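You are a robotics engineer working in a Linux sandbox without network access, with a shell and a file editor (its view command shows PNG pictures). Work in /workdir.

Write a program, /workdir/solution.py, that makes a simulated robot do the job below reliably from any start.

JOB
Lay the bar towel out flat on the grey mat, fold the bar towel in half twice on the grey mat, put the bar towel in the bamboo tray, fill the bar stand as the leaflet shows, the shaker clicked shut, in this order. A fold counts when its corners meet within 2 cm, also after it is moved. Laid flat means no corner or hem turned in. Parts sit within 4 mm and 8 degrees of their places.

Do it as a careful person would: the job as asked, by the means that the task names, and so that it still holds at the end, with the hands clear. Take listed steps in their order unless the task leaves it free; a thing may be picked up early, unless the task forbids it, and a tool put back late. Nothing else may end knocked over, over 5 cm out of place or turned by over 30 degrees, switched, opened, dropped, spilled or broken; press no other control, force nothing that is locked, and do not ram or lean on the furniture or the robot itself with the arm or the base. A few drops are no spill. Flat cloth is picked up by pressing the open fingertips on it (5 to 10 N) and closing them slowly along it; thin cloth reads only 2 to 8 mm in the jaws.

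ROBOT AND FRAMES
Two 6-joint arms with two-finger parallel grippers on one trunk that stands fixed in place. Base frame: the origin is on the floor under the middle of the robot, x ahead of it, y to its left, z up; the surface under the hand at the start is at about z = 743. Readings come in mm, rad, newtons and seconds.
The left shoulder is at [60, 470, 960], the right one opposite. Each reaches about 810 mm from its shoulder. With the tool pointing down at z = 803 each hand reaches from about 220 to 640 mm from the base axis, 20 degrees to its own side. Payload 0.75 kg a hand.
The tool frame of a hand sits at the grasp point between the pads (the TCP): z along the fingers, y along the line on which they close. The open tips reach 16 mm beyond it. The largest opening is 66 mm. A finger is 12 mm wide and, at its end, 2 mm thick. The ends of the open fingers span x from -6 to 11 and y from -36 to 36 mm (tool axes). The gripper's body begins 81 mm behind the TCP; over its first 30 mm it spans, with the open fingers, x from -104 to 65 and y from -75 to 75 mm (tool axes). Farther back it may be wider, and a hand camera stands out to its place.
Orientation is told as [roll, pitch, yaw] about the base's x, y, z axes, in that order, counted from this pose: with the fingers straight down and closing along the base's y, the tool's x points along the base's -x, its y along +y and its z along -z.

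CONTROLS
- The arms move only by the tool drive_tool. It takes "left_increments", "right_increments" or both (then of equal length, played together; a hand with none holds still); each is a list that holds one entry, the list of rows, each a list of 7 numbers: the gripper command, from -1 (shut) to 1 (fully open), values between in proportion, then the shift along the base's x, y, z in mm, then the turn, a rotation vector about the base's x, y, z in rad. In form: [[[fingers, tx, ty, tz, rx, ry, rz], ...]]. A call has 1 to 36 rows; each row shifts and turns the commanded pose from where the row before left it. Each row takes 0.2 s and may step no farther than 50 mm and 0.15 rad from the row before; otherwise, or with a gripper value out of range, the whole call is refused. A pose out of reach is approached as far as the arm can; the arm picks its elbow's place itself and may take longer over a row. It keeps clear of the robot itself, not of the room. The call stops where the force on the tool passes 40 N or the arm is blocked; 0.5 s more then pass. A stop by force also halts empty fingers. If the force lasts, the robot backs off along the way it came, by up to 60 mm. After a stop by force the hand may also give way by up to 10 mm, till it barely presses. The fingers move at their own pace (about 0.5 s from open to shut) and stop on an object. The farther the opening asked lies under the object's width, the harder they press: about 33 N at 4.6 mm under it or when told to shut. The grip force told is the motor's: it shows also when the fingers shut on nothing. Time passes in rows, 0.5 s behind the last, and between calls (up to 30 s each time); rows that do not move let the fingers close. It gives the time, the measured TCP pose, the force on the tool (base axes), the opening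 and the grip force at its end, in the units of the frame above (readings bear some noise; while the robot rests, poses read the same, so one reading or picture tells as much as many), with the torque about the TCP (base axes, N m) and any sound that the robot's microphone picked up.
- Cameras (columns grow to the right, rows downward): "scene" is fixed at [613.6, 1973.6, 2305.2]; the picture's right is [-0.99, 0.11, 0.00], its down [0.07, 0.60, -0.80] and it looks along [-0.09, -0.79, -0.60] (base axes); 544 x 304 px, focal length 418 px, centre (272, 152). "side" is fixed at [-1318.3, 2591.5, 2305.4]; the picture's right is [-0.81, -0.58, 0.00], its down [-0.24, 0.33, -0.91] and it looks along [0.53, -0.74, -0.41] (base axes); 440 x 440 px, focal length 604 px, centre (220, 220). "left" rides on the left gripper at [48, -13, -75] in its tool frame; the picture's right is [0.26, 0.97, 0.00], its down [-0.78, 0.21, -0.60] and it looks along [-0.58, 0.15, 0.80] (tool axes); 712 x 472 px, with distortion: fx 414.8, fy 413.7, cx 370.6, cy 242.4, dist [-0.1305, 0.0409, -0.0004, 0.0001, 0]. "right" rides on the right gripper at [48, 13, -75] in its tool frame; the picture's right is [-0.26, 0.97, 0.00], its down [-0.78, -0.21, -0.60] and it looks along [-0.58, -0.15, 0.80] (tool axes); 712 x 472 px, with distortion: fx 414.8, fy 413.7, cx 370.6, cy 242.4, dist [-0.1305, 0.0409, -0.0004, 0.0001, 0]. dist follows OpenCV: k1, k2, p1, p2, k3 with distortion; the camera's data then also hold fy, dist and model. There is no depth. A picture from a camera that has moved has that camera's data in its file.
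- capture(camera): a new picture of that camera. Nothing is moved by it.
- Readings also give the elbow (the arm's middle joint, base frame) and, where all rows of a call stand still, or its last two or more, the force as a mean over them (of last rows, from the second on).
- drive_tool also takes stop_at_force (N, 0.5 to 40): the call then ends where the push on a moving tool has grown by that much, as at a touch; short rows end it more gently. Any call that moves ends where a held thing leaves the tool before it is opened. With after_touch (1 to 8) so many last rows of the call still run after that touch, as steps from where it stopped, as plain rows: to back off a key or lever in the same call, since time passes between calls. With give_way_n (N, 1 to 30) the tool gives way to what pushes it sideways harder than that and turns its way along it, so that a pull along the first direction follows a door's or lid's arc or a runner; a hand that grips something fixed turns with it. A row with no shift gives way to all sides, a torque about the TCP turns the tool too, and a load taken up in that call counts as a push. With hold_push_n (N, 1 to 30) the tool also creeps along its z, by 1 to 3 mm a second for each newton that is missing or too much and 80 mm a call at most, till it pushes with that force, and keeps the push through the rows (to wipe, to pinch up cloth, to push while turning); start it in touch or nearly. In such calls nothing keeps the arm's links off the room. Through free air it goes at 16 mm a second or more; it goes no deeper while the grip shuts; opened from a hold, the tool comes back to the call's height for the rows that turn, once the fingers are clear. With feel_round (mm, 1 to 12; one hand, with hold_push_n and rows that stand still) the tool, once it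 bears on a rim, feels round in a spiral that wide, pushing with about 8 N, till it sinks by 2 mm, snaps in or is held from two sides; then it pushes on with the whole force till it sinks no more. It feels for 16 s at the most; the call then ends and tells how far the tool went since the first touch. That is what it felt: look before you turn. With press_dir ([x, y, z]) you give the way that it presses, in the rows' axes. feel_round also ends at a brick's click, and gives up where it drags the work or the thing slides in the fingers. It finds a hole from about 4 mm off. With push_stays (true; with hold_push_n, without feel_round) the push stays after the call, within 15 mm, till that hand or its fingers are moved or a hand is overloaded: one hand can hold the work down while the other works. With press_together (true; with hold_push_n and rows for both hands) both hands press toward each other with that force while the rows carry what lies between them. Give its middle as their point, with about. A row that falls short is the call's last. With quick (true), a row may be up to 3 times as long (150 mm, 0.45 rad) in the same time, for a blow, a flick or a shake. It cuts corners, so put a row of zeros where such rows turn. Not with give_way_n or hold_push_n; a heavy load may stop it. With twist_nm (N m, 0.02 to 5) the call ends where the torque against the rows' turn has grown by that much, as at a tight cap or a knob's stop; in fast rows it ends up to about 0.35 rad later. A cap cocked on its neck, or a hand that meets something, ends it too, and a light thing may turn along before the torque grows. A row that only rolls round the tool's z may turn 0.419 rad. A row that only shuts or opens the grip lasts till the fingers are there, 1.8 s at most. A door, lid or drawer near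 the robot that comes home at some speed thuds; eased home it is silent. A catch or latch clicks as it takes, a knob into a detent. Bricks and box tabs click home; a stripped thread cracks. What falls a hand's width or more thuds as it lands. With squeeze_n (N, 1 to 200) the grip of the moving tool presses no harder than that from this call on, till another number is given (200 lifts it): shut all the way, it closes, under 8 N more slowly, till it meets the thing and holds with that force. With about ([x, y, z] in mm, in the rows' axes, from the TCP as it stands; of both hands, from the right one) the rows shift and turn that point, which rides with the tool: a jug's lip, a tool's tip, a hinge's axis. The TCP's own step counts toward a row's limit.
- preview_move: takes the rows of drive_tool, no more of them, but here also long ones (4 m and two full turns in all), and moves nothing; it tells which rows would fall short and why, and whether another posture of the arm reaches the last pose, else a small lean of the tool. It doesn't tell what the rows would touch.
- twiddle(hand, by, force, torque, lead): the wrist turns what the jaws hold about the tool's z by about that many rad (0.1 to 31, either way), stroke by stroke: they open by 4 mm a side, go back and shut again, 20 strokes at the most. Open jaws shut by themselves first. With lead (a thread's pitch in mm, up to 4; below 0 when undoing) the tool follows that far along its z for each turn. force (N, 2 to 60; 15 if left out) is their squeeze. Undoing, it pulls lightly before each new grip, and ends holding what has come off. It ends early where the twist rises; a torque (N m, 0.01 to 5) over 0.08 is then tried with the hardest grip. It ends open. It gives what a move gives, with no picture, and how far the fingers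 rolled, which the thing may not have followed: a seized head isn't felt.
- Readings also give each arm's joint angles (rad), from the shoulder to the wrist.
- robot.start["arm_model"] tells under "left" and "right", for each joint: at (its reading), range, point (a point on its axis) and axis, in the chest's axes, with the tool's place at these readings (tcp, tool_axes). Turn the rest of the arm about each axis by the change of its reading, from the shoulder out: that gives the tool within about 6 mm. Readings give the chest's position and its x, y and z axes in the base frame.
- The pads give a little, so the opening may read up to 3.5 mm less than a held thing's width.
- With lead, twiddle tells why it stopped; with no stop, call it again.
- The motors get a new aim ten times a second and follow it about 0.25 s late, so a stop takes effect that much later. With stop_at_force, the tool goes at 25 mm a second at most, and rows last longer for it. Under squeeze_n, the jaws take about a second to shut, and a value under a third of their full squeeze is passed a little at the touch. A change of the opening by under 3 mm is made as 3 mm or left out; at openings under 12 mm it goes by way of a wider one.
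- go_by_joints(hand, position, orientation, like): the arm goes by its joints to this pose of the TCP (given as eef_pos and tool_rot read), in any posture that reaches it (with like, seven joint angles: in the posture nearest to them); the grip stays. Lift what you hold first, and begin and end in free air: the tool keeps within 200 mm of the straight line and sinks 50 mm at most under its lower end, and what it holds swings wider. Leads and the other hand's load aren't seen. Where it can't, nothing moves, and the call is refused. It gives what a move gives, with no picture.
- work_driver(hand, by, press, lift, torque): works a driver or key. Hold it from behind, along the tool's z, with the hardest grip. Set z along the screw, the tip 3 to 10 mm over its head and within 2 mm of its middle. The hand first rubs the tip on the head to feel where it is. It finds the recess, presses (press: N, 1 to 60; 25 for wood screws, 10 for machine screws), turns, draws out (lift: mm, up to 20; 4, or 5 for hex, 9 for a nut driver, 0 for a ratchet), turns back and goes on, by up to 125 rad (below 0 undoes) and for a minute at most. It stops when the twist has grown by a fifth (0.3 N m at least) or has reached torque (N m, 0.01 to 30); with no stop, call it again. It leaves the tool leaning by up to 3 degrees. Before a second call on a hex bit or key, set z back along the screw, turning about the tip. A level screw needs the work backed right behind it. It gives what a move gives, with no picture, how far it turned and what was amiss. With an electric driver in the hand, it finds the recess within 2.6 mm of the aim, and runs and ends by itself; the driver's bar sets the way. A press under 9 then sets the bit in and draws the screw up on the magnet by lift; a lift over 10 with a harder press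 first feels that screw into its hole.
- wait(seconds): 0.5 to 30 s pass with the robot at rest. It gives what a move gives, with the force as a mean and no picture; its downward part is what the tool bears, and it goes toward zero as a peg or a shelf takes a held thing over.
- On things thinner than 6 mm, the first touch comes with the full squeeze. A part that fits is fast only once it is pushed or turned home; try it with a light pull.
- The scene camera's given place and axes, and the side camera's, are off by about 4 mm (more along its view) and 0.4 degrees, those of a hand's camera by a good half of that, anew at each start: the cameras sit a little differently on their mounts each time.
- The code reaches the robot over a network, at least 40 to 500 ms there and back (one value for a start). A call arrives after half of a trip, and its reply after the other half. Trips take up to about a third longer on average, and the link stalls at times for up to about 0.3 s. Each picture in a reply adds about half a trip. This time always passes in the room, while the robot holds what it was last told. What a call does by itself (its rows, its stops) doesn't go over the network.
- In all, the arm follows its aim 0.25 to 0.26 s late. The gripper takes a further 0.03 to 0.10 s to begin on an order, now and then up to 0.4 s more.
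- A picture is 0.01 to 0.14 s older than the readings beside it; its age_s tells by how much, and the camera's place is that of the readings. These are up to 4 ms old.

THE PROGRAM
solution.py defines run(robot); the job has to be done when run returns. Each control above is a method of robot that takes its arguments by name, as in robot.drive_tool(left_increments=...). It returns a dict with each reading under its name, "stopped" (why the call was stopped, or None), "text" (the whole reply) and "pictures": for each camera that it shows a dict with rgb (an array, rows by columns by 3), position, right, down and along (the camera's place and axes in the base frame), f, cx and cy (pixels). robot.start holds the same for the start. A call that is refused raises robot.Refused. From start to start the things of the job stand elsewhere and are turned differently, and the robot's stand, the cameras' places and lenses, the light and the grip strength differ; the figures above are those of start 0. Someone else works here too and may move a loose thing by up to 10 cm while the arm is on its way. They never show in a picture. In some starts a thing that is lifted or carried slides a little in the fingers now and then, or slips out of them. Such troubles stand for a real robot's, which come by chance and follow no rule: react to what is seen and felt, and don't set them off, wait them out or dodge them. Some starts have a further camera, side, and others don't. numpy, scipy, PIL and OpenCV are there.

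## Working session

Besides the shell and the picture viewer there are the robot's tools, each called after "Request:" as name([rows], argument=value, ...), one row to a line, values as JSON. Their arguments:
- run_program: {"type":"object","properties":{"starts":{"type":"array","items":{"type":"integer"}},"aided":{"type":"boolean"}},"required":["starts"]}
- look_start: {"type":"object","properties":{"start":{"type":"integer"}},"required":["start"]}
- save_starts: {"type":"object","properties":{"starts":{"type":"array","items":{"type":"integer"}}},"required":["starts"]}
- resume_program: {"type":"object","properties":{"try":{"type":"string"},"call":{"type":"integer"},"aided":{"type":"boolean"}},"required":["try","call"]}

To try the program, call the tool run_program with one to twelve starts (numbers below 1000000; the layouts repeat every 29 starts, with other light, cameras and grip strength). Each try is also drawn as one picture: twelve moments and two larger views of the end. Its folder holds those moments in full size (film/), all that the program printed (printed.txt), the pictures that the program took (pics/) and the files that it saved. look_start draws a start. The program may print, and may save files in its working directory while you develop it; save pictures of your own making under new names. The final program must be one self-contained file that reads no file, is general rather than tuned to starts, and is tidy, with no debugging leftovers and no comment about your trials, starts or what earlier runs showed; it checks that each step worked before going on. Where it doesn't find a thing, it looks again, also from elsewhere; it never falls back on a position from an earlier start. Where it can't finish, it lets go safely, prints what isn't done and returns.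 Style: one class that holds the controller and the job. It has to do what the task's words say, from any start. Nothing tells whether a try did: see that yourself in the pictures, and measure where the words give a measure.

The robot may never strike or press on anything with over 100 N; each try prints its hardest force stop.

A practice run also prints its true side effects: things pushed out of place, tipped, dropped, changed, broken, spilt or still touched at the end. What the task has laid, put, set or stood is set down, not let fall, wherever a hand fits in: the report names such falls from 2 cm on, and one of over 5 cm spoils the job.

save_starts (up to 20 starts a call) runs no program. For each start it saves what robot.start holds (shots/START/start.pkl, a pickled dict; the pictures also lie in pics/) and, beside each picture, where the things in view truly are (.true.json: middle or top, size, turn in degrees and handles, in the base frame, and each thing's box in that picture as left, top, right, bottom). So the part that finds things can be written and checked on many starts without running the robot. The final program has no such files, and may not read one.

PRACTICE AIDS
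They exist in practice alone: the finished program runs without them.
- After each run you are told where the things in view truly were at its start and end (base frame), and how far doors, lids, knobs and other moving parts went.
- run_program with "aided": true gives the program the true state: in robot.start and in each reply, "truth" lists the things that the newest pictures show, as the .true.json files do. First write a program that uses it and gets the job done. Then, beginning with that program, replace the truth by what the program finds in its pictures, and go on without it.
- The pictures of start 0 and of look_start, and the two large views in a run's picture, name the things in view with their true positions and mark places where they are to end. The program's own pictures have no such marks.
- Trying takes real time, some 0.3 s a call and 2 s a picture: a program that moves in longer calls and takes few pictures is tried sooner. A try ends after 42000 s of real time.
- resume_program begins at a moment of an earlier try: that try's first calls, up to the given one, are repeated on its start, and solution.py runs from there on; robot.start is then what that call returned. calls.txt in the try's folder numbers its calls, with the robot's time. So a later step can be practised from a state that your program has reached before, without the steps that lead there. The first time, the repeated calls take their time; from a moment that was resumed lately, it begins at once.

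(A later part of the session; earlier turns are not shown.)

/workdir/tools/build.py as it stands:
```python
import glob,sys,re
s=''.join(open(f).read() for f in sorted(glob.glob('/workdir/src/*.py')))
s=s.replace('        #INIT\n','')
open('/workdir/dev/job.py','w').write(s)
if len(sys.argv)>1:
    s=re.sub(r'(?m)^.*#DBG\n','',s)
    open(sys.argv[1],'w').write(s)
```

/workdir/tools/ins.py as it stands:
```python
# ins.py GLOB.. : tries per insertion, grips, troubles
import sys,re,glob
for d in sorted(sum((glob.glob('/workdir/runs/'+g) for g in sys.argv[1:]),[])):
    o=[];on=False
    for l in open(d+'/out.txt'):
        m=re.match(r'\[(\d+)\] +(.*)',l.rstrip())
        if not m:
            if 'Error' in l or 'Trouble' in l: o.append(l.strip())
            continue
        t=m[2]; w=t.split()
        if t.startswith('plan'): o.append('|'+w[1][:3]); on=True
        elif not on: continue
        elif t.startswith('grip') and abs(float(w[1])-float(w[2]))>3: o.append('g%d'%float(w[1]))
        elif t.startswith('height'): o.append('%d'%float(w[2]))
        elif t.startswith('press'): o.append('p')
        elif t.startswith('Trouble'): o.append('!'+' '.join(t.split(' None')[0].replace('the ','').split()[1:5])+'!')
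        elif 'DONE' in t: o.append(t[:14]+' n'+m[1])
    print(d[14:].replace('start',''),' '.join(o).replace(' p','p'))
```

Request:
run_program(starts=[215,216,217,218,219,220,221,222,232,233,234,235], aided=true)

```text
start 215: the program ran to its end; ended at 767 s after 484 calls; force stops 0; side effects: none; picture: runs/121_start215/film.png
truly, at the start (base frame, mm): bar towel middle [618.0, -342.0, 762.0], its own corners [[626.0, -412.0, 741.0], [721.0, -370.0, 745.0], [711.0, -289.0, 757.0], [519.0, -365.0, 741.0]], 18% lying open; grey mat top [406.0, 20.0, 743.0], turned -90.0 degrees; towel tray top [343.0, -411.0, 746.0], turned -89.0 degrees; bamboo bar stand middle [589.0, 363.0, 755.0], turned -87.0 degrees; gold shaker tin middle [474.0, 308.0, 790.0], turned -176.0 degrees; gold jigger middle [275.0, 578.0, 777.0], turned 95.0 degrees; small bitters bottle middle [359.0, 334.0, 785.0], turned 52.0 degrees; wooden muddler middle [289.0, 446.0, 802.0], turned -124.0 degrees; gold strainer dome middle [389.0, 466.0, 764.0], turned 32.0 degrees; gold shaker cap middle [304.0, 512.0, 751.0], turned -111.0 degrees; bamboo tray middle [343.0, -411.0, 751.0], turned -89.0 degrees
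truly, at the end (base frame, mm): bar towel middle [343.0, -415.0, 750.0], its own corners [[402.0, -326.0, 749.0], [403.0, -324.0, 747.0], [403.0, -328.0, 752.0], [401.0, -318.0, 750.0]], 26% lying open; grey mat top [406.0, 20.0, 743.0], turned -90.0 degrees; towel tray top [343.0, -411.0, 746.0], turned -89.0 degrees; bamboo bar stand middle [589.0, 363.0, 755.0], turned -87.0 degrees; gold shaker tin middle [586.0, 437.0, 798.0], turned -156.0 degrees; gold jigger middle [590.0, 371.0, 785.0], turned 161.0 degrees; small bitters bottle middle [591.0, 318.0, 793.0], turned -87.0 degrees; wooden muddler middle [594.0, 275.0, 810.0], turned 175.0 degrees; gold strainer dome middle [586.0, 437.0, 865.0], turned 22.0 degrees; gold shaker cap middle [586.0, 437.0, 887.0], turned -50.0 degrees; bamboo tray middle [343.0, -411.0, 751.0], turned -89.0 degrees

start 216: the program ran to its end; ended at 821 s after 478 calls; force stops 0; side effects: none; picture: runs/121_start216/film.png
truly, at the start (base frame, mm): bar towel middle [665.0, -334.0, 757.0], its own corners [[665.0, -408.0, 741.0], [767.0, -387.0, 762.0], [779.0, -312.0, 741.0], [558.0, -383.0, 741.0]], 22% lying open; grey mat top [456.0, 20.0, 743.0], turned -90.0 degrees; towel tray top [392.0, -389.0, 746.0], turned -89.0 degrees; bamboo bar stand middle [582.0, 377.0, 755.0], turned 119.0 degrees; gold shaker tin middle [398.0, 517.0, 790.0], turned -94.0 degrees; gold jigger middle [259.0, 232.0, 777.0], turned 132.0 degrees; small bitters bottle middle [332.0, 388.0, 785.0], turned -63.0 degrees; wooden muddler middle [344.0, 451.0, 802.0], turned -79.0 degrees; gold strainer dome middle [404.0, 315.0, 764.0], turned 91.0 degrees; gold shaker cap middle [319.0, 321.0, 751.0], turned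 10.0 degrees; bamboo tray middle [392.0, -389.0, 751.0], turned -89.0 degrees
truly, at the end (base frame, mm): bar towel middle [398.0, -384.0, 750.0], its own corners [[454.0, -291.0, 749.0], [454.0, -291.0, 747.0], [464.0, -297.0, 752.0], [460.0, -287.0, 750.0]], 28% lying open; grey mat top [456.0, 20.0, 743.0], turned -90.0 degrees; towel tray top [392.0, -389.0, 746.0], turned -89.0 degrees; bamboo bar stand middle [582.0, 377.0, 755.0], turned 119.0 degrees; gold shaker tin middle [619.0, 312.0, 798.0], turned -145.0 degrees; gold jigger middle [587.0, 371.0, 785.0], turned 120.0 degrees; small bitters bottle middle [562.0, 417.0, 793.0], turned 118.0 degrees; wooden muddler middle [540.0, 455.0, 810.0], turned -139.0 degrees; gold strainer dome middle [619.0, 312.0, 865.0], turned 60.0 degrees; gold shaker cap middle [619.0, 312.0, 887.0], turned -109.0 degrees; bamboo tray middle [392.0, -389.0, 751.0], turned -89.0 degrees

start 217: the program ran to its end; ended at 730 s after 453 calls; force stops 0; side effects: none; picture: runs/121_start217/film.png
truly, at the start (base frame, mm): bar towel middle [628.0, -347.0, 762.0], its own corners [[639.0, -411.0, 741.0], [727.0, -353.0, 750.0], [697.0, -271.0, 741.0], [576.0, -418.0, 741.0]], 19% lying open; grey mat top [456.0, -30.0, 743.0], turned -90.0 degrees; towel tray top [386.0, -458.0, 746.0], turned -92.0 degrees; bamboo bar stand middle [602.0, 329.0, 755.0], turned 58.0 degrees; gold shaker tin middle [352.0, 472.0, 790.0], turned 76.0 degrees; gold jigger middle [411.0, 286.0, 777.0], turned -90.0 degrees; small bitters bottle middle [337.0, 249.0, 785.0], turned -60.0 degrees; wooden muddler middle [358.0, 394.0, 802.0], turned -81.0 degrees; gold strainer dome middle [453.0, 393.0,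 764.0], turned 74.0 degrees; gold shaker cap middle [294.0, 359.0, 751.0], turned 117.0 degrees; bamboo tray middle [386.0, -458.0, 751.0], turned -92.0 degrees
truly, at the end (base frame, mm): bar towel middle [382.0, -470.0, 750.0], its own corners [[446.0, -381.0, 755.0], [445.0, -377.0, 755.0], [437.0, -377.0, 749.0], [439.0, -377.0, 747.0]], 26% lying open; grey mat top [456.0, -30.0, 743.0], turned -90.0 degrees; towel tray top [386.0, -458.0, 746.0], turned -92.0 degrees; bamboo bar stand middle [602.0, 329.0, 755.0], turned 58.0 degrees; gold shaker tin middle [564.0, 266.0, 798.0], turned -4.0 degrees; gold jigger middle [599.0, 321.0, 785.0], turned -157.0 degrees; small bitters bottle middle [626.0, 366.0, 793.0], turned 57.0 degrees; wooden muddler middle [649.0, 405.0, 810.0], turned -41.0 degrees; gold strainer dome middle [564.0, 266.0, 865.0], turned 103.0 degrees; gold shaker cap middle [564.0, 266.0, 887.0], turned 116.0 degrees; bamboo tray middle [386.0, -458.0, 751.0], turned -92.0 degrees

start 218: the program ran to its end; ended at 816 s after 485 calls; force stops 0; side effects: none; picture: runs/121_start218/film.png
truly, at the start (base frame, mm): bar towel middle [577.0, -488.0, 761.0], its own corners [[611.0, -560.0, 741.0], [681.0, -503.0, 741.0], [658.0, -450.0, 742.0], [511.0, -578.0, 741.0]], 20% lying open; grey mat top [406.0, -80.0, 743.0], turned -90.0 degrees; towel tray top [356.0, -472.0, 746.0], turned -91.0 degrees; bamboo bar stand middle [551.0, 321.0, 755.0], turned -87.0 degrees; gold shaker tin middle [409.0, 382.0, 790.0], turned -158.0 degrees; gold jigger middle [336.0, 318.0, 777.0], turned 172.0 degrees; small bitters bottle middle [276.0, 428.0, 785.0], turned -103.0 degrees; wooden muddler middle [407.0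, 236.0, 802.0], turned -87.0 degrees; gold strainer dome middle [340.0, 218.0, 764.0], turned 91.0 degrees; gold shaker cap middle [236.0, 205.0, 751.0], turned -177.0 degrees; bamboo tray middle [356.0, -472.0, 751.0], turned -91.0 degrees
truly, at the end (base frame, mm): bar towel middle [354.0, -481.0, 750.0], its own corners [[423.0, -393.0, 753.0], [421.0, -391.0, 752.0], [415.0, -391.0, 750.0], [415.0, -392.0, 747.0]], 25% lying open; grey mat top [406.0, -80.0, 743.0], turned -90.0 degrees; towel tray top [357.0, -477.0, 746.0], turned -91.0 degrees; bamboo bar stand middle [551.0, 321.0, 755.0], turned -87.0 degrees; gold shaker tin middle [548.0, 394.0, 798.0], turned -158.0 degrees; gold jigger middle [551.0, 329.0, 785.0], turned -66.0 degrees; small bitters bottle middle [554.0, 276.0, 793.0], turned -87.0 degrees; wooden muddler middle [557.0, 231.0, 810.0], turned -137.0 degrees; gold strainer dome middle [548.0, 394.0, 865.0], turned 71.0 degrees; gold shaker cap middle [548.0, 394.0, 887.0], turned -16.0 degrees; bamboo tray middle [357.0, -477.0, 751.0], turned -91.0 degrees

start 219: the program ran to its end; ended at 780 s after 417 calls; force stops 0; side effects: none; picture: runs/121_start219/film.png
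truly, at the start (base frame, mm): bar towel middle [637.0, -445.0, 764.0], its own corners [[690.0, -508.0, 741.0], [737.0, -447.0, 741.0], [686.0, -374.0, 741.0], [603.0, -541.0, 741.0]], 20% lying open; grey mat top [456.0, -30.0, 743.0], turned -90.0 degrees; towel tray top [396.0, -410.0, 746.0], turned -88.0 degrees; bamboo bar stand middle [570.0, 348.0, 755.0], turned -85.0 degrees; gold shaker tin middle [422.0, 498.0, 790.0], turned 27.0 degrees; gold jigger middle [288.0, 229.0, 777.0], turned 23.0 degrees; small bitters bottle middle [410.0, 276.0, 785.0], turned -48.0 degrees; wooden muddler middle [383.0, 361.0, 802.0], turned -112.0 degrees; gold strainer dome middle [305.0, 320.0, 764.0], turned -143.0 degrees; gold shaker cap middle [438.0, 417.0, 751.0], turned 154.0 degrees; bamboo tray middle [396.0, -410.0, 751.0], turned -88.0 degrees; leaflet middle [795.0, 263.0, 873.0], turned -83.0 degrees
truly, at the end (base frame, mm): bar towel middle [404.0, -415.0, 750.0], its own corners [[471.0, -328.0, 748.0], [471.0, -330.0, 747.0], [471.0, -330.0, 752.0], [469.0, -320.0, 749.0]], 26% lying open; grey mat top [456.0, -30.0, 743.0], turned -90.0 degrees; towel tray top [396.0, -411.0, 746.0], turned -88.0 degrees; bamboo bar stand middle [570.0, 348.0, 755.0], turned -85.0 degrees; gold shaker tin middle [564.0, 421.0, 798.0], turned 17.0 degrees; gold jigger middle [570.0, 357.0, 785.0], turned 163.0 degrees; small bitters bottle middle [574.0, 304.0, 793.0], turned -87.0 degrees; wooden muddler middle [578.0, 259.0, 810.0], turned -172.0 degrees; gold strainer dome middle [564.0, 421.0, 865.0], turned -156.0 degrees; gold shaker cap middle [564.0, 421.0, 887.0], turned -123.0 degrees; bamboo tray middle [396.0, -411.0, 751.0], turned -88.0 degrees

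start 220: the program ran to its end; ended at 707 s after 423 calls; force stops 0; side effects: none; picture: runs/121_start220/film.png
truly, at the start (base frame, mm): bar towel middle [609.0, -342.0, 760.0], its own corners [[611.0, -411.0, 742.0], [710.0, -365.0, 766.0], [672.0, -256.0, 741.0], [541.0, -413.0, 741.0]], 20% lying open; grey mat top [406.0, -30.0, 743.0], turned -90.0 degrees; towel tray top [338.0, -458.0, 746.0], turned -87.0 degrees; bamboo bar stand middle [532.0, 350.0, 755.0], turned -72.0 degrees; gold shaker tin middle [287.0, 490.0, 790.0], turned 93.0 degrees; gold jigger middle [262.0, 321.0, 777.0], turned -91.0 degrees; small bitters bottle middle [359.0, 367.0, 785.0], turned -136.0 degrees; wooden muddler middle [225.0, 385.0, 802.0], turned -88.0 degrees; gold strainer dome middle [379.0, 497.0, 764.0], turned -46.0 degrees; gold shaker cap middle [394.0, 255.0, 751.0], turned 43.0 degrees; bamboo tray middle [338.0, -458.0, 751.0], turned -87.0 degrees
truly, at the end (base frame, mm): bar towel middle [340.0, -459.0, 750.0], its own corners [[405.0, -371.0, 748.0], [403.0, -373.0, 747.0], [406.0, -374.0, 752.0], [403.0, -364.0, 749.0]], 27% lying open; grey mat top [406.0, -30.0, 743.0], turned -90.0 degrees; towel tray top [338.0, -458.0, 746.0], turned -87.0 degrees; bamboo bar stand middle [532.0, 350.0, 755.0], turned -72.0 degrees; gold shaker tin middle [510.0, 420.0, 798.0], turned 83.0 degrees; gold jigger middle [531.0, 358.0, 785.0], turned 60.0 degrees; small bitters bottle middle [547.0, 307.0, 793.0], turned -71.0 degrees; wooden muddler middle [559.0, 264.0, 810.0], turned -139.0 degrees; gold strainer dome middle [510.0, 420.0, 865.0], turned -56.0 degrees; gold shaker cap middle [510.0, 420.0, 887.0], turned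 61.0 degrees; bamboo tray middle [338.0, -458.0, 751.0], turned -87.0 degrees

start 221: the program ran to its end; ended at 778 s after 457 calls; force stops 0; side effects: none; picture: runs/121_start221/film.png
truly, at the start (base frame, mm): bar towel middle [682.0, -431.0, 765.0], its own corners [[706.0, -460.0, 741.0], [779.0, -420.0, 741.0], [739.0, -387.0, 744.0], [640.0, -530.0, 741.0]], 19% lying open; grey mat top [456.0, -30.0, 743.0], turned -90.0 degrees; towel tray top [381.0, -436.0, 746.0], turned -94.0 degrees; bamboo bar stand middle [605.0, 379.0, 755.0], turned -107.0 degrees; gold shaker tin middle [408.0, 406.0, 790.0], turned 114.0 degrees; gold jigger middle [378.0, 308.0, 777.0], turned -118.0 degrees; small bitters bottle middle [387.0, 232.0, 785.0], turned 80.0 degrees; wooden muddler middle [298.0, 314.0, 802.0], turned -79.0 degrees; gold strainer dome middle [477.0, 312.0, 764.0], turned 25.0 degrees; gold shaker cap middle [290.0, 464.0, 751.0], turned 160.0 degrees; bamboo tray middle [381.0, -436.0, 751.0], turned -94.0 degrees
truly, at the end (base frame, mm): bar towel middle [386.0, -441.0, 750.0], its own corners [[458.0, -358.0, 748.0], [458.0, -360.0, 747.0], [461.0, -364.0, 752.0], [459.0, -352.0, 750.0]], 26% lying open; grey mat top [456.0, -30.0, 743.0], turned -90.0 degrees; towel tray top [381.0, -436.0, 746.0], turned -94.0 degrees; bamboo bar stand middle [606.0, 379.0, 755.0], turned -107.0 degrees; gold shaker tin middle [629.0, 450.0, 798.0], turned 124.0 degrees; gold jigger middle [609.0, 387.0, 785.0], turned -2.0 degrees; small bitters bottle middle [595.0, 337.0, 793.0], turned -106.0 degrees; wooden muddler middle [581.0, 293.0, 810.0], turned -148.0 degrees; gold strainer dome middle [629.0, 450.0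, 865.0], turned 35.0 degrees; gold shaker cap middle [629.0, 450.0, 887.0], turned 162.0 degrees; bamboo tray middle [381.0, -436.0, 751.0], turned -94.0 degrees

start 222: the program ran to its end; ended at 703 s after 452 calls; force stops 0; side effects: none; picture: runs/121_start222/film.png
truly, at the start (base frame, mm): bar towel middle [646.0, -349.0, 764.0], its own corners [[657.0, -407.0, 744.0], [748.0, -371.0, 746.0], [688.0, -294.0, 768.0], [567.0, -416.0, 741.0]], 17% lying open; grey mat top [456.0, -30.0, 743.0], turned -90.0 degrees; towel tray top [398.0, -415.0, 746.0], turned -88.0 degrees; bamboo bar stand middle [569.0, 314.0, 755.0], turned 117.0 degrees; gold shaker tin middle [406.0, 412.0, 790.0], turned 36.0 degrees; gold jigger middle [331.0, 254.0, 777.0], turned 169.0 degrees; small bitters bottle middle [531.0, 510.0, 785.0], turned -176.0 degrees; wooden muddler middle [314.0, 373.0, 802.0], turned -67.0 degrees; gold strainer dome middle [424.0, 258.0, 764.0], turned -106.0 degrees; gold shaker cap middle [333.0, 317.0, 751.0], turned -151.0 degrees; bamboo tray middle [398.0, -415.0, 751.0], turned -88.0 degrees
truly, at the end (base frame, mm): bar towel middle [393.0, -421.0, 750.0], its own corners [[447.0, -329.0, 749.0], [448.0, -327.0, 748.0], [457.0, -335.0, 758.0], [452.0, -322.0, 750.0]], 26% lying open; grey mat top [456.0, -30.0, 743.0], turned -90.0 degrees; towel tray top [398.0, -415.0, 746.0], turned -88.0 degrees; bamboo bar stand middle [570.0, 313.0, 755.0], turned 117.0 degrees; gold shaker tin middle [605.0, 247.0, 798.0], turned 27.0 degrees; gold jigger middle [574.0, 307.0, 785.0], turned 156.0 degrees; small bitters bottle middle [549.0, 352.0, 793.0], turned 116.0 degrees; wooden muddler middle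 [530.0, 392.0, 810.0], turned -106.0 degrees; gold strainer dome middle [605.0, 247.0, 865.0], turned -106.0 degrees; gold shaker cap middle [605.0, 247.0, 887.0], turned 111.0 degrees; bamboo tray middle [398.0, -415.0, 751.0], turned -88.0 degrees

start 232: the program ran to its end; ended at 909 s after 550 calls; force stops 0; side effects: none; picture: runs/121_start232/film.png
truly, at the start (base frame, mm): bar towel middle [674.0, -397.0, 763.0], its own corners [[721.0, -451.0, 752.0], [776.0, -385.0, 743.0], [745.0, -347.0, 758.0], [612.0, -490.0, 741.0]], 19% lying open; grey mat top [456.0, -30.0, 743.0], turned -90.0 degrees; towel tray top [392.0, -413.0, 746.0], turned -86.0 degrees; bamboo bar stand middle [597.0, 416.0, 755.0], turned 65.0 degrees; gold shaker tin middle [389.0, 514.0, 790.0], turned -4.0 degrees; gold jigger middle [357.0, 265.0, 777.0], turned -46.0 degrees; small bitters bottle middle [382.0, 429.0, 785.0], turned 95.0 degrees; wooden muddler middle [327.0, 443.0, 802.0], turned -121.0 degrees; gold strainer dome middle [447.0, 260.0, 764.0], turned -162.0 degrees; gold shaker cap middle [418.0, 361.0, 751.0], turned 12.0 degrees; bamboo tray middle [392.0, -413.0, 751.0], turned -86.0 degrees
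truly, at the end (base frame, mm): bar towel middle [402.0, -417.0, 750.0], its own corners [[453.0, -321.0, 748.0], [453.0, -322.0, 747.0], [461.0, -323.0, 750.0], [457.0, -316.0, 749.0]], 27% lying open; grey mat top [456.0, -30.0, 743.0], turned -90.0 degrees; towel tray top [392.0, -413.0, 746.0], turned -86.0 degrees; bamboo bar stand middle [597.0, 416.0, 755.0], turned 65.0 degrees; gold shaker tin middle [566.0, 349.0, 798.0], turned -14.0 degrees; gold jigger middle [594.0, 409.0, 785.0], turned -113.0 degrees; small bitters bottle middle [616.0, 456.0, 793.0], turned 65.0 degrees; wooden muddler middle [635.0, 496.0, 810.0], turned -72.0 degrees; gold strainer dome middle [566.0, 349.0, 865.0], turned -141.0 degrees; bamboo tray middle [392.0, -413.0, 751.0], turned -86.0 degrees

start 233: the program ran to its end; ended at 681 s after 424 calls; force stops 0; side effects: none; picture: runs/121_start233/film.png
truly, at the start (base frame, mm): bar towel middle [650.0, -393.0, 761.0], its own corners [[687.0, -448.0, 741.0], [747.0, -376.0, 745.0], [728.0, -349.0, 749.0], [567.0, -476.0, 741.0]], 19% lying open; grey mat top [456.0, -30.0, 743.0], turned -90.0 degrees; towel tray top [389.0, -443.0, 746.0], turned -94.0 degrees; bamboo bar stand middle [540.0, 317.0, 755.0], turned -4.0 degrees; gold shaker tin middle [551.0, 453.0, 790.0], turned -63.0 degrees; gold jigger middle [271.0, 284.0, 777.0], turned -27.0 degrees; small bitters bottle middle [371.0, 284.0, 785.0], turned 106.0 degrees; wooden muddler middle [351.0, 413.0, 802.0], turned -104.0 degrees; gold strainer dome middle [380.0, 490.0, 764.0], turned -163.0 degrees; bamboo tray middle [389.0, -443.0, 751.0], turned -94.0 degrees; leaflet middle [771.0, 246.0, 873.0], turned -91.0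 degrees
truly, at the end (base frame, mm): bar towel middle [392.0, -455.0, 750.0], its own corners [[459.0, -371.0, 749.0], [461.0, -371.0, 747.0], [464.0, -371.0, 751.0], [464.0, -368.0, 750.0]], 26% lying open; grey mat top [456.0, -30.0, 743.0], turned -90.0 degrees; towel tray top [389.0, -443.0, 746.0], turned -94.0 degrees; bamboo bar stand middle [541.0, 317.0, 755.0], turned -4.0 degrees; gold shaker tin middle [466.0, 322.0, 798.0], turned -82.0 degrees; gold jigger middle [533.0, 318.0, 785.0], turned -158.0 degrees; small bitters bottle middle [586.0, 314.0, 793.0], turned -5.0 degrees; wooden muddler middle [630.0, 311.0, 810.0], turned -104.0 degrees; gold strainer dome middle [466.0, 322.0, 865.0], turned -94.0 degrees; bamboo tray middle [389.0, -443.0, 751.0], turned -94.0 degrees

start 234: the program ran to its end; ended at 730 s after 430 calls; force stops 0; side effects: none; picture: runs/121_start234/film.png
truly, at the start (base frame, mm): bar towel middle [650.0, -303.0, 761.0], its own corners [[672.0, -366.0, 741.0], [760.0, -320.0, 753.0], [725.0, -247.0, 741.0], [558.0, -358.0, 741.0]], 18% lying open; grey mat top [456.0, 20.0, 743.0], turned -90.0 degrees; towel tray top [409.0, -406.0, 746.0], turned -90.0 degrees; bamboo bar stand middle [585.0, 359.0, 755.0], turned -103.0 degrees; gold shaker tin middle [473.0, 456.0, 790.0], turned 80.0 degrees; gold jigger middle [283.0, 460.0, 777.0], turned -109.0 degrees; small bitters bottle middle [424.0, 367.0, 785.0], turned -136.0 degrees; wooden muddler middle [399.0, 477.0, 802.0], turned -111.0 degrees; gold strainer dome middle [332.0, 303.0, 764.0], turned 111.0 degrees; gold shaker cap middle [343.0, 389.0, 751.0], turned 114.0 degrees; bamboo tray middle [409.0, -406.0, 751.0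], turned -90.0 degrees
truly, at the end (base frame, mm): bar towel middle [415.0, -416.0, 749.0], its own corners [[479.0, -328.0, 749.0], [479.0, -332.0, 747.0], [486.0, -333.0, 752.0], [485.0, -326.0, 750.0]], 26% lying open; grey mat top [456.0, 20.0, 743.0], turned -90.0 degrees; towel tray top [409.0, -412.0, 746.0], turned -89.0 degrees; bamboo bar stand middle [585.0, 359.0, 755.0], turned -103.0 degrees; gold shaker tin middle [601.0, 432.0, 798.0], turned 80.0 degrees; gold jigger middle [588.0, 367.0, 785.0], turned -28.0 degrees; small bitters bottle middle [576.0, 316.0, 793.0], turned -101.0 degrees; wooden muddler middle [567.0, 272.0, 810.0], turned 158.0 degrees; gold strainer dome middle [601.0, 432.0, 865.0], turned 143.0 degrees; gold shaker cap middle [601.0, 432.0, 887.0], turned 103.0 degrees; bamboo tray middle [409.0, -412.0, 751.0], turned -89.0 degrees

start 235: the program ran to its end; ended at 740 s after 460 calls; force stops 0; side effects: none; picture: runs/121_start235/film.png
truly, at the start (base frame, mm): bar towel middle [665.0, -371.0, 761.0], its own corners [[697.0, -425.0, 742.0], [770.0, -352.0, 757.0], [742.0, -324.0, 757.0], [605.0, -469.0, 741.0]], 20% lying open; grey mat top [456.0, -30.0, 743.0], turned -90.0 degrees; towel tray top [378.0, -436.0, 746.0], turned -92.0 degrees; bamboo bar stand middle [557.0, 428.0, 755.0], turned -5.0 degrees; gold shaker tin middle [366.0, 462.0, 790.0], turned -98.0 degrees; gold jigger middle [291.0, 447.0, 777.0], turned -27.0 degrees; small bitters bottle middle [355.0, 279.0, 785.0], turned -124.0 degrees; wooden muddler middle [297.0, 386.0, 802.0], turned -73.0 degrees; gold strainer dome middle [438.0, 319.0, 764.0], turned -104.0 degrees; gold shaker cap middle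 [544.0, 309.0, 751.0], turned 163.0 degrees; bamboo tray middle [378.0, -436.0, 751.0], turned -92.0 degrees
truly, at the end (base frame, mm): bar towel middle [376.0, -437.0, 749.0], its own corners [[445.0, -351.0, 749.0], [444.0, -352.0, 747.0], [445.0, -357.0, 752.0], [442.0, -344.0, 749.0]], 26% lying open; grey mat top [456.0, -30.0, 743.0], turned -90.0 degrees; towel tray top [377.0, -440.0, 746.0], turned -92.0 degrees; bamboo bar stand middle [557.0, 428.0, 755.0], turned -5.0 degrees; gold shaker tin middle [483.0, 434.0, 798.0], turned -98.0 degrees; gold jigger middle [547.0, 428.0, 785.0], turned -127.0 degrees; small bitters bottle middle [600.0, 424.0, 793.0], turned -5.0 degrees; wooden muddler middle [645.0, 419.0, 810.0], turned -53.0 degrees; gold strainer dome middle [483.0, 434.0, 865.0], turned -86.0 degrees; gold shaker cap middle [483.0, 434.0, 887.0], turned -175.0 degrees; bamboo tray middle [377.0, -440.0, 751.0], turned -92.0 degrees
```

```bash
cd /workdir && cp -r src /tmp/src_121 && python3 tools/build.py fallback_121.py; python3 tools/ov.py 121 | cut -c1-260; python3 tools/tips.py '121_*'; python3 tools/pleat.py '121_*'; python3 tools/ins.py 121 2>&1 | cut -c1-200 | tail -30
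```

```text
215 72:A30 t278 84!end in an open corner! 97:A30 t314 108!end in an open corner! 121:A30 t409 t434 W-1 L 176:FLAT(0.99) 204:d377[1,4] 209:d367[1,4] 216:d13[-1,6] 235:d10[-1,4] DONE
    BAR DONE
216 80:A30 t372 t397 W1 L 136:FLAT(0.99) 163:d374[2,4] 168:d368[1,4] 175:d8[-1,4] 194:d11[-2,7] DONE
    BAR DONE
217 70:A30 t308 81!end in an open corner! 94:A30 t420 W-1 L 144:FLAT(0.99) 171:d374[1,4] 176:d366[2,3] 183:d9[-1,2] 202:d9[-1,0] DONE
    BAR DONE
218 72:A30 t392 t377 t392 t399 t368 114!end in an open corner! 127:A30 t395 W-1 L 177:FLAT(0.99) 206:d372[2,5] 211:d369[1,5] 218:d8[-1,4] 237:d8[-2,2] DONE
    BAR DONE
219 70:A30 t383 W1 L 118:FLAT(1.0) 145:d375[1,3] 150:d365[1,4] 157:d14[-2,7] 176:d10[-2,6] DONE
    BAR DONE
220 72:A30 t401 W1 L 122:FLAT(1.0) 150:d374[1,3] 155:d359[1,4] 162:d17[-2,7] 181:d10[-3,4] DONE
    BAR DONE
221 72:A30 t395 W1 L 122:FLAT(1.0) 151:d375[1,3] 156:d365[1,4] 163:d11[0,4] 182:d12[-4,6] DONE
    242!dome None [477.2 314.2 793.4]! BAR DONE
222 72:A30 t418 W1 L 121:FLAT(0.99) 148:d376[1,3] 153:d367[1,4] 160:d17[-3,4] 179:d13[-6,6] DONE
    BAR DONE
232 72:A30 t399 W1 L 122:FLAT(1.0) 149:d375[0,4] 154:d366[-1,3] 161:d15[-4,5] 180:d8[-7,4] DONE
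    379!place None [359.2 264. 809.5]! BAR DONE
233 72:A30 t399 W1 L 121:FLAT(0.97) 149:d374[2,4] 154:d363[2,4] 161:d6[-3,4] 180:d5[-4,2] DONE
    BAR DONE
234 72:A30 t407 W1 L 121:FLAT(1.0) 150:d373[2,4] 155:d367[2,2] 162:d12[-2,4] 181:d8[-1,4] DONE
    BAR DONE
235 72:A30 t383 t408 W1 L 130:FLAT(0.99) 157:d373[1,3] 162:d365[1,4] 169:d11[0,3] 188:d13[-2,7] DONE
    247!dome None [439.6 317.5 794.3]! BAR DONE
21_215   176 c1: 84 z5  c2: 76 z1  c0: 81 z1  c3: 88 z11 dg02  5 dg13  1 F1 L[1, -3] R[0, -1]
21_216   136 c1: 84 z4  c2: 80 z1  c0: 80 z1  c3: 82 z1  dg02  0 dg13 -1 F1 L[2, 3] R[0, 1]
21_217   144 c3: 82 z3  c0: 83 z3  c2: 83 z1  c1: 83 z1  dg02  3 dg13  0 F1 L[-1, 1] R[1, 1]
21_218   177 c3: 85 z5  c0: 82 z1  c2: 82 z9  c1: 87 z1  dg02  9 dg13 -1 F1 L[-1, 3] R[-6, 2]
21_219   118 c1: 80 z3  c2: 83 z1  c0: 82 z1  c3: 85 z1  dg02 -2 dg13  3 F1 L[1, 4] R[0, 2]
21_220   122 c1: 78 z8  c2: 65 z2  c0: 87 z1  c3: 77 z1  dg02  1 dg13  7 F1 L[4, 6] R[0, 2]
21_221   122 c1: 39 z1  c2: 87 z1  c0: 79 z1  c3: 83 z1  dg02 -1 dg13  7 F1 L[0, 3] R[-1, 2]
21_222   121 c1: 86 z1  c2: 84 z2  c0: 80 z6  c3: 84 z3  dg02  6 dg13 -2 F1 L[1, -5] R[2, -1]
21_232   122 c1: 80 z2  c2: 64 z1  c0: 82 z1  c3: 83 z1  dg02  5 dg13  0 F1 L[-1, 2] R[0, 0]
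21_233   121 c1: 79 z3  c2: 64 z4  c0: 79 z1  c3: 82 z1  dg02  8 dg13  2 F1 L[-2, 3] R[1, 3]
21_234   121 c1: 86 z6  c2: 83 z1  c0: 83 z1  c3: 84 z2  dg02  0 dg13 -1 F1 L[2, 5] R[1, 1]
21_235   130 c1: 83 z1  c2: 88 z2  c0: 85 z2  c3: 85 z1  dg02  1 dg13 -1 F1 L[1, 4] R[1, -1]
121_215   l off  1 in 19 g2.7 top 118 bot 117 | r off  7 in 28 g2.0 top 119 bot 119 | [('r', 20)]
121_216   l off  0 in 22 g2.2 top 122 bot 120 | r off  1 in 33 g2.6 top 121 bot 121 | 
121_217   l off -1 in 20 g2.8 top 119 bot 120 | r off  1 in 29 g2.5 top 118 bot 117 | 
121_218   l off  3 in 18 g2.8 top 118 bot 119 | r off -1 in 28 g2.2 top 113 bot 119 | [('l', 2)]
121_219   l off -1 in 22 g2.7 top 122 bot 121 | r off  3 in 32 g2.3 top 121 bot 121 | 
121_220   l off -4 in 17 g2.7 top 122 bot 118 | r off  1 in 32 g2.2 top 119 bot 119 | [('r', 10)]
121_221   l off  0 in 19 g2.2 top 118 bot 118 | r off  1 in 31 g2.4 top 121 bot 122 | [('l', 3)]
121_222   l off  0 in 20 g2.4 top 118 bot 117 | r off -0 in 28 g2.1 top 121 bot 119 | 
121_232   l off -1 in 20 g2.9 top 119 bot 120 | r off  3 in 31 g2.3 top 120 bot 120 | 
121_233   l off  3 in 19 g2.6 top 119 bot 121 | r off  3 in 30 g2.5 top 122 bot 121 | 
121_234   l off -1 in 21 g2.8 top 121 bot 119 | r off  2 in 31 g2.5 top 120 bot 119 | [('l', 2), ('l', 2)]
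121_235   l off -1 in 20 g3.0 top 123 bot 122 | r off  1 in 29 g2.7 top 122 bot 121 | 
```

View /workdir/runs/121_start233/film.png

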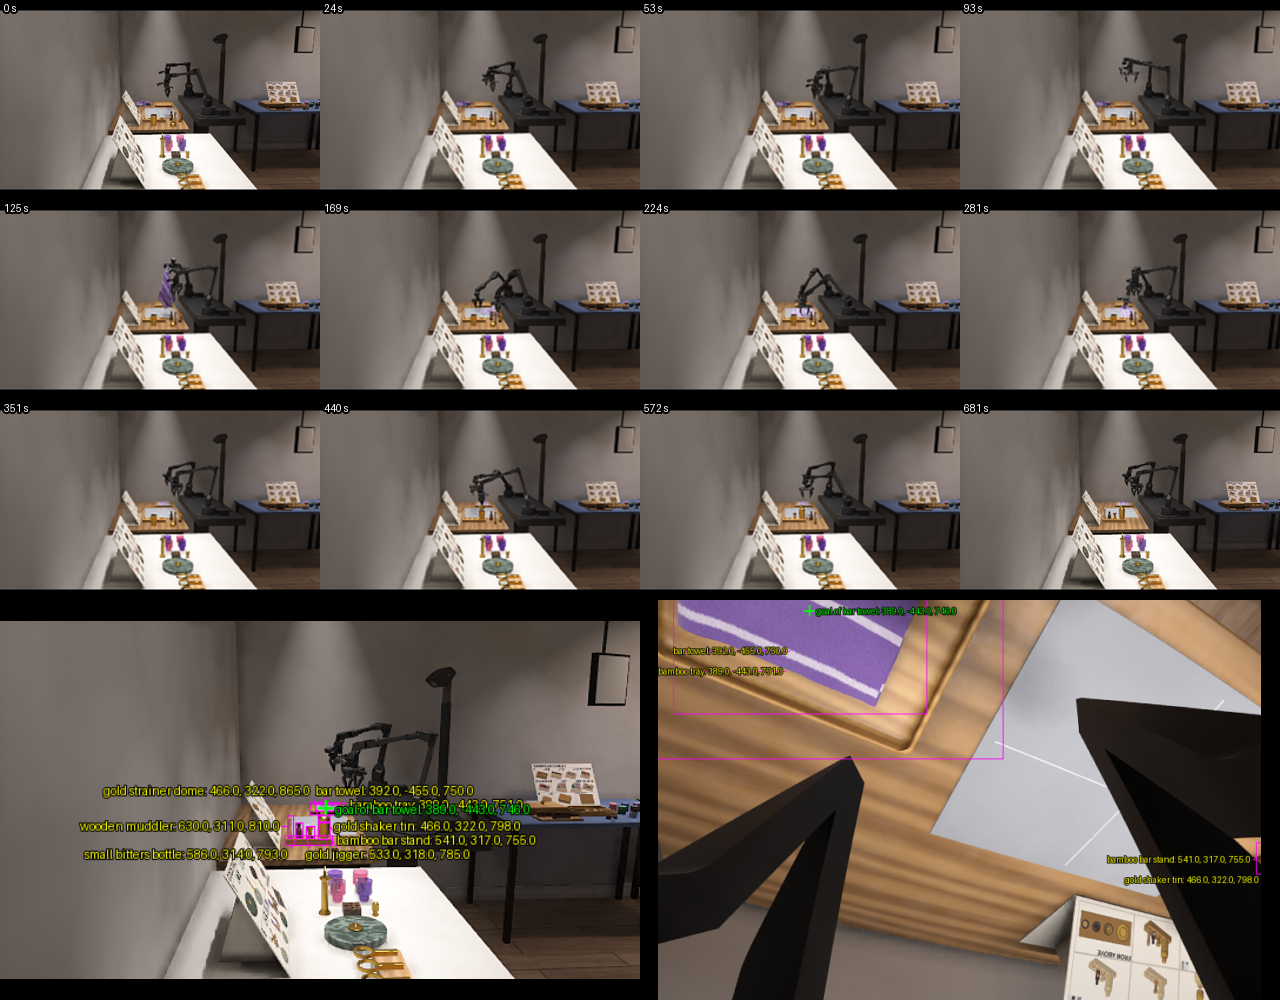

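```bash
cd /workdir && cat src/60_bar.py
```

```text
    # ------------------------------------------------------------------ filling the stand

    def room(self, points, skip=()):
        """How far points stay from the robot's beam, the tray's rim and the bar things, also while they rise.

        The low rim needs only half as much room as the rest.
        """
        gaps = [np.maximum(points[:, 0] - BEAM_X, points[:, 2] - BEAM_Z).min()]
        if self.tray is not None:
            beside = np.abs((np.abs((points - self.tray[0]) @ self.tray[1])[:, :2] - TRAY_HALF - 3).max(1)) - 3
            gaps.append(2 * np.maximum(beside, points[:, 2] - TRAY_RIM_Z).min())
        if self.stand is not None:
            local = (points - self.stand[:3]) @ turn(self.stand[3] * UP)
            gaps.append(np.c_[np.abs(local[:, :2]) - STAND_HALF, local[:, 2]].max(1).min())
        for name, foot in self.parts.items():
            if name not in skip:
                local = points - foot
                gaps.append((np.c_[local[:, 2], norm(local[:, :2])][:, None] - PROFILES[name]).max(2).min())
        return min(gaps)

    def seat(self, name):
        """Where a part's foot belongs."""
        if name in SITS_ON:
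            top = self.parts[SITS_ON[name]] + PROFILES[SITS_ON[name]][-1, 0] * UP
        else:
            top = self.stand[:3] + HOLES[name][0] * compass(self.stand[3])
        return top - GRIPS[name][1] * UP

    def route(self, name, lean, first, last):
        """Poses that carry a part, clear of the others, from over its place to over its seat."""
        foot, seat = self.parts[name], self.seat(name)
        asides = wrap(last - self.outward("left", seat)), wrap(first - self.outward("left", foot))
        position, rotation = grip_pose(name, 0, 0, lean)
        shape = np.r_[hand_shape(grip_width(name)), (ring(-10, PROFILES[name][:, 1].max())[0] - position) @ rotation]
        level, stations = seat[2] + GRIPS[name][1] + 25, []
        for place, aside in zip(np.linspace(seat, foot, 20), np.linspace(*asides, 20)):
            stations.append([place, self.outward("left", place) + aside])
            while self.room(placed(self.aloft("left", *grip_pose(name, at_height(place, level), stations[-1][1], lean)),
                                   shape), [name]) < 14:
                level += 10
            for station in stations[-2:]:
                station[0] = at_height(station[0], level)
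        return [self.aloft("left", *grip_pose(name, place, heading, lean)) for place, heading in stations[::-1]]

    def plan_move(self, name, twist=None):
        """The lean and the two headings of a grip that best clears the other parts; it may have to turn the part."""
        hand = hand_shape(min(grip_width(name) + 16, FULL_OPENING))
        shaker = ["tin", "dome", "cap"] if name in SITS_ON else [name]

        def merit(place, heading, lean, skip):
            pose = grip_pose(name, place, heading, lean)
            postures = [self.reach("left", raised(pose, rise)) for rise in (-10, 30, 70)]
            if any(joints is None or abs(joints[5]) > 2.8 for joints in postures) or np.ptp(postures, axis=0).max() > 1:
                return -np.inf
            room, stretch = self.room(placed(pose, hand), skip), norm(placed(pose, -200 * UP) - self.shoulder("left"))
            return (min(room, 14) + min(room, 30) / 8 - max(stretch - 560, 0) / 10
                    - wrap(heading - self.outward("left", place)) ** 2 / 2)

        plans = []
        headings = np.radians(np.arange(0, 360, 10))
        for lean in np.arange(0.0, 0.75, 0.1):
            taking = np.array([merit(self.parts[name], heading - (twist or 0), lean, [name]) for heading in headings])
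            for i, heading in enumerate(headings):
                first = taking.argmax() if twist is None else i
                total = taking[first] + merit(self.seat(name), heading, lean, shaker) - 8 * lean
                plans.append((total, lean, headings[first] - (twist or 0), heading))
        total, *plan = max(plans)
        self.say('plan', name, total, np.degrees(plan))  #DBG
        if total == -np.inf:
            raise Trouble(f"the {name} cannot be brought to its place")
        return plan

    def look_over(self, place, heading, lean):
        """A picture from the empty left hand, over a place and higher than all the parts."""
        self.opening["left"] = FULL_OPENING
        self.swing({"left": self.aloft("left", at_height(place, OVER_BAR_Z), attitude(heading, lean))})
        return self.look("left")

    def look_down_at(self, target, heading, lean):
        return self.look_over(target - (30 + (OVER_BAR_Z - target[2]) * np.tan(lean)) * compass(heading), heading, lean)

    def check_part(self, name, view):
        foot, quality = self.fit_part([view], name, self.parts[name])
        self.say('check', name, foot - self.parts[name], quality, self.off(name, foot), self.tr(name).get('tilt'))  #DBG
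        if quality < GOOD_FIT:
            raise Trouble(f"the {name} is not where it should be")
        self.parts[name] = foot

    def check_stand(self, name, heading, lean):
        """Find the stand's exact place, with the hand held as it will work at a part's seat. Tells the view."""
        for aside, lean in ((0, lean), (1.2, 0.1), (-1.2, 0.1)):
            view = self.look_down_at(at_height(self.seat(name), STAND_Z), heading + aside, lean)
            stand, quality = self.fit_stand([view], self.stand)
            self.say('stand', (stand - self.stand) * [1, 1, 1, 100], stand[2], quality)  #DBG
            if quality > GOOD_FIT:
                break
        else:
            raise Trouble("the stand is not where it was")
        for seated in self.seated:
            self.parts[seated] = self.parts[seated] + (stand - self.stand)[:3]
        self.stand = stand
        return view

    def label_turn(self):
        """Look at the bottle from all round. Tells how far to turn it for its label to face the stand's front."""
        headings = self.outward("left", self.parts["bottle"]) + np.array([-2.3, -0.9, 0.9, 2.3])
        views = [self.look_over(self.parts["bottle"] - 150 * compass(heading), heading, 0.25) for heading in headings]
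        self.say('label', np.degrees(wrap(self.see_label(views) - self.mat_yaw - np.radians(self.tr('bottle')['yaw'] - 90))))  #DBG
        return wrap(self.stand[3] - np.pi / 2 - self.see_label(views))

    def levers(self, point):
        """How a point of the left tool moves with each joint."""
        position, rotation, points, axes = self.chain("left", self.joints("left"))
        return np.cross(axes, position + rotation @ point - points)

    def lower(self, point, target, gate, least):
        """Lower a point of the left tool toward a target till something bears it, or it is at the least height.

        Waist and wrist, which have little play, keep it over the target, with most care at the height of the gate.
        Tells the height that is left.
        """
        for _ in range(40):
            miss = target - placed(self.pose("left"), point)
            self.say('   lower', -miss, 0, self.force('left'))  #DBG
            if self.force("left")[2] > TOUCH_FORCE or -miss[2] < least + 1:
                break
            drop = np.clip((-miss[2] - gate) / 3, 3.5, 10)
            if 0 < -miss[2] - gate < 7 and norm(miss[:2]) > 0.9:
                drop = 1.5
            joints = self.reach("left", raised(self.pose("left"), -drop), self.joints("left"))
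            if joints is None:
                raise Trouble("the left hand is at the end of its reach")
            joints += np.linalg.pinv(self.levers(point)[:, :2].T * [1, 0, 0, 0, 1, 0]) @ (0.7 * miss[:2])
            if self.follow({"left": [joints]}):
                raise Trouble("the left hand was stopped on its way down")
        return -miss[2]

    def holds_part(self):
        return self.gap("left") > self.opening["left"] + 2

    def take_part(self, name, heading, lean):
        """Grip a part after a last look at it, and note its pose in the tool frame."""
        self.check_part(name, self.look_down_at(self.parts[name] + GRIPS[name][0] / 2 * UP, heading, lean))
        foot, height = self.parts[name], GRIPS[name][0]
        position, rotation = grip_pose(name, foot, heading, lean)
        self.opening["left"] = grip_width(name) + 16
        self.glide({"left": [self.aloft("left", at_height(position, OVER_BAR_Z), rotation)]}, 20)
        for rise in (0, 3):
            self.glide({"left": [(position + 35 * UP, rotation)]}, 20)
            if self.lower(PAD, foot + (height + rise) * UP, 0, 0) > 6:
                raise Trouble(f"the fingers did not get down to the {name}")
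            self.set_fingers(["left"], grip_width(name) - 10, 5)
            self.say('grip', self.gap('left'), grip_width(name))  #DBG
            if self.gap("left") < grip_width(name) + 5:
                break
            self.set_fingers(["left"], grip_width(name) + 16, 2)
        if abs(self.gap("left") - grip_width(name)) > 5:
            raise Trouble(f"the fingers missed the {name}")
        position, rotation = self.pose("left")
        foot = (foot - position) @ rotation
        self.held = foot - [0, (foot + height * rotation[2])[1], 0], rotation.T

    def carry_part(self, name, poses):
        """Lift a part gently, and lead it through poses."""
        for path, step in ((poses[:1], 10), (poses[1:], 25)):
            if self.glide({"left": path}, step) or not self.holds_part():
                raise Trouble(f"the {name} slipped or was stopped on its way")

    def press(self, point, force):
        """Press straight down with a point of the left tool, and let up again."""
        joints, bend = self.joints("left"), -force * self.levers(point)[:, 2] / 1000 * JOINT_GIVE
        slack = np.clip(self.slack["left"] + bend / JOINT_PLAY, -1, 1) - self.slack["left"]
        self.drive({"left": increments([self.aim_of("left", joints + part * bend, self.slack["left"] + part * slack)
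                                        for part in (0, 0.25, 0.5, 0.75, 1, 1, 1, 1, 0.5, 0)])})
        self.say('press', force, placed(self.pose('left'), point) - placed(self.true_pose('left', joints), point), self.now['left_contact_force'], self.clicks, self.now['stopped'])  #DBG

    def click_home(self, point):
        """Press ever harder with a point of the left tool till a click is heard. Tells whether it was."""
        for force in (10, 17, 23, 28, 33):
            if not self.clicks:
                self.press(point, force)
        return self.clicks > 0

    def close_cap(self, heading, lean):
        """Press the cap home with the shut fingertips, as it would slide in a grip."""
        top, rotation, tip = self.parts["cap"] + PROFILES["cap"][-1, 0] * UP, attitude(heading, lean), lowest_tip(lean)
        self.set_fingers(["left"], 0, 3)
        self.glide({"left": [(top + 20 * UP - rotation @ tip, rotation)]}, 10)
        done = abs(self.lower(tip, top, 0, -10)) < 7 and self.click_home(tip)
        self.clear_hand()
        if not done:
            raise Trouble("the cap does not click shut")

    def hover(self, name, place, rotation):
        """Hold a part over a place and see from two sides how it sits in the fingers. Tells the views."""
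        self.glide({"left": [(place + 32 * UP - rotation @ self.held[0], rotation)]}, 15)
        views = [self.side_view(place), self.look("left")]
        self.fit_held(name, views)
        return views

    def set_down(self, name, place, depth, rotation):
        """Lower a held part, upright, to a place at some depth under a rim. Tells the height that is left."""
        tilt = np.cross(rotation @ self.held[1][:, 2], UP)
        plain, upright = ((place - way @ self.held[0], way) for way in (rotation, turn(tilt) @ rotation))
        tilted = name != "cap" or norm(tilt) > 0.1
        pose = upright if tilted and self.in_reach("left", upright, (-5, depth + 20)) else plain
        self.glide({"left": [raised(pose, depth + 20)]}, 15)
        return self.lower(self.held[0], place, depth, -12)

    def insert(self, name, rotation):
        """Set a held part into its seat; where it meets the rim, lift it and try a little aside."""
        depth, self.clicks = GRIPS[name][1], 0
        for aside in ((0, 0), (0, 0), (-2.5, 0), (2.5, 0), (0, 2.5), (0, -2.5)):
            views = self.hover(name, self.seat(name) + depth * UP, rotation)
            if name == "cap":
                foot, quality = self.fit_part(views, "dome", self.parts["dome"], 3)
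                self.say('refit', foot - self.parts["dome"], quality, self.off("dome", foot))  #DBG
                if quality > GOOD_FIT:
                    self.parts["dome"] = foot
            height = self.set_down(name, self.seat(name) + at_height(rotation[:, :2] @ aside, 0), depth, rotation)
            self.say('height', 0, height, self.clicks)  #DBG
            if not self.holds_part():
                break
            if height < 6 and (name != "dome" or self.click_home(self.held[0])):
                return
        raise Trouble(f"the {name} did not go into its place")

    def put_back(self, name, route):
        nearest = np.argmin([norm((pose[0] - self.pose("left")[0])[:2]) for pose in route])
        if nearest:
            self.carry_part(name, route[nearest::-1])
        self.hover(name, self.parts[name], route[0][1])
        self.set_down(name, self.parts[name], 0, route[0][1])

    def move_part(self, name):
        """Bring a part to its seat, and see that it is there. If it does not go in, it is put back."""
        lean, first, last = self.plan_move(name, self.label_turn() if name == "bottle" else None)
        view = self.check_stand(name, last, lean)
        if name in SITS_ON:
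            self.check_part(SITS_ON[name], view)
        self.take_part(name, first, lean)
        self.mark('held' + name)  #DBG
        route = self.route(name, lean, first, last)
        try:
            self.carry_part(name, route)
            self.insert(name, attitude(last, lean))
        except Trouble:
            if self.holds_part():
                self.put_back(name, route)
            raise
        self.release_part()
        self.parts[name] = self.seat(name)
        if name in HOLES:
            self.check_part(name, self.check_stand(name, last, lean))
            if norm((self.parts[name] - self.seat(name))[:2]) > 10:
                raise Trouble(f"the {name} does not sit in its hole")
        elif not self.clicks:
            self.close_cap(last, lean)
        self.seated.append(name)

    def clear_hand(self):
        """Raise the left hand over all the parts."""
        position, rotation = self.pose("left")
        if position[2] < OVER_BAR_Z - 10:
            self.glide({"left": [self.aloft("left", at_height(position, OVER_BAR_Z), rotation)]}, 15)

    def release_part(self):
        self.set_fingers(["left"], min(self.gap("left") + 16 + 10 * (not self.holds_part()), FULL_OPENING), 4)
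        self.clear_hand()
        self.swing({"right": self.resting_pose("right")})

    def fill_stand(self):
        for _ in range(BAR_TRIES):
            missing = self.survey_bar()
            try:
                for name in list(GRIPS)[len(self.seated):]:
                    if name in missing or "stand" in missing:
                        raise Trouble(f"the {' and the '.join(missing)} cannot be found")
                    self.move_part(name)
                return
            except Trouble as trouble:
                self.say('Trouble:', trouble, self.now['stopped'], self.pose('left')[0])  #DBG
                reason = trouble
                self.release_part()
        raise reason
```

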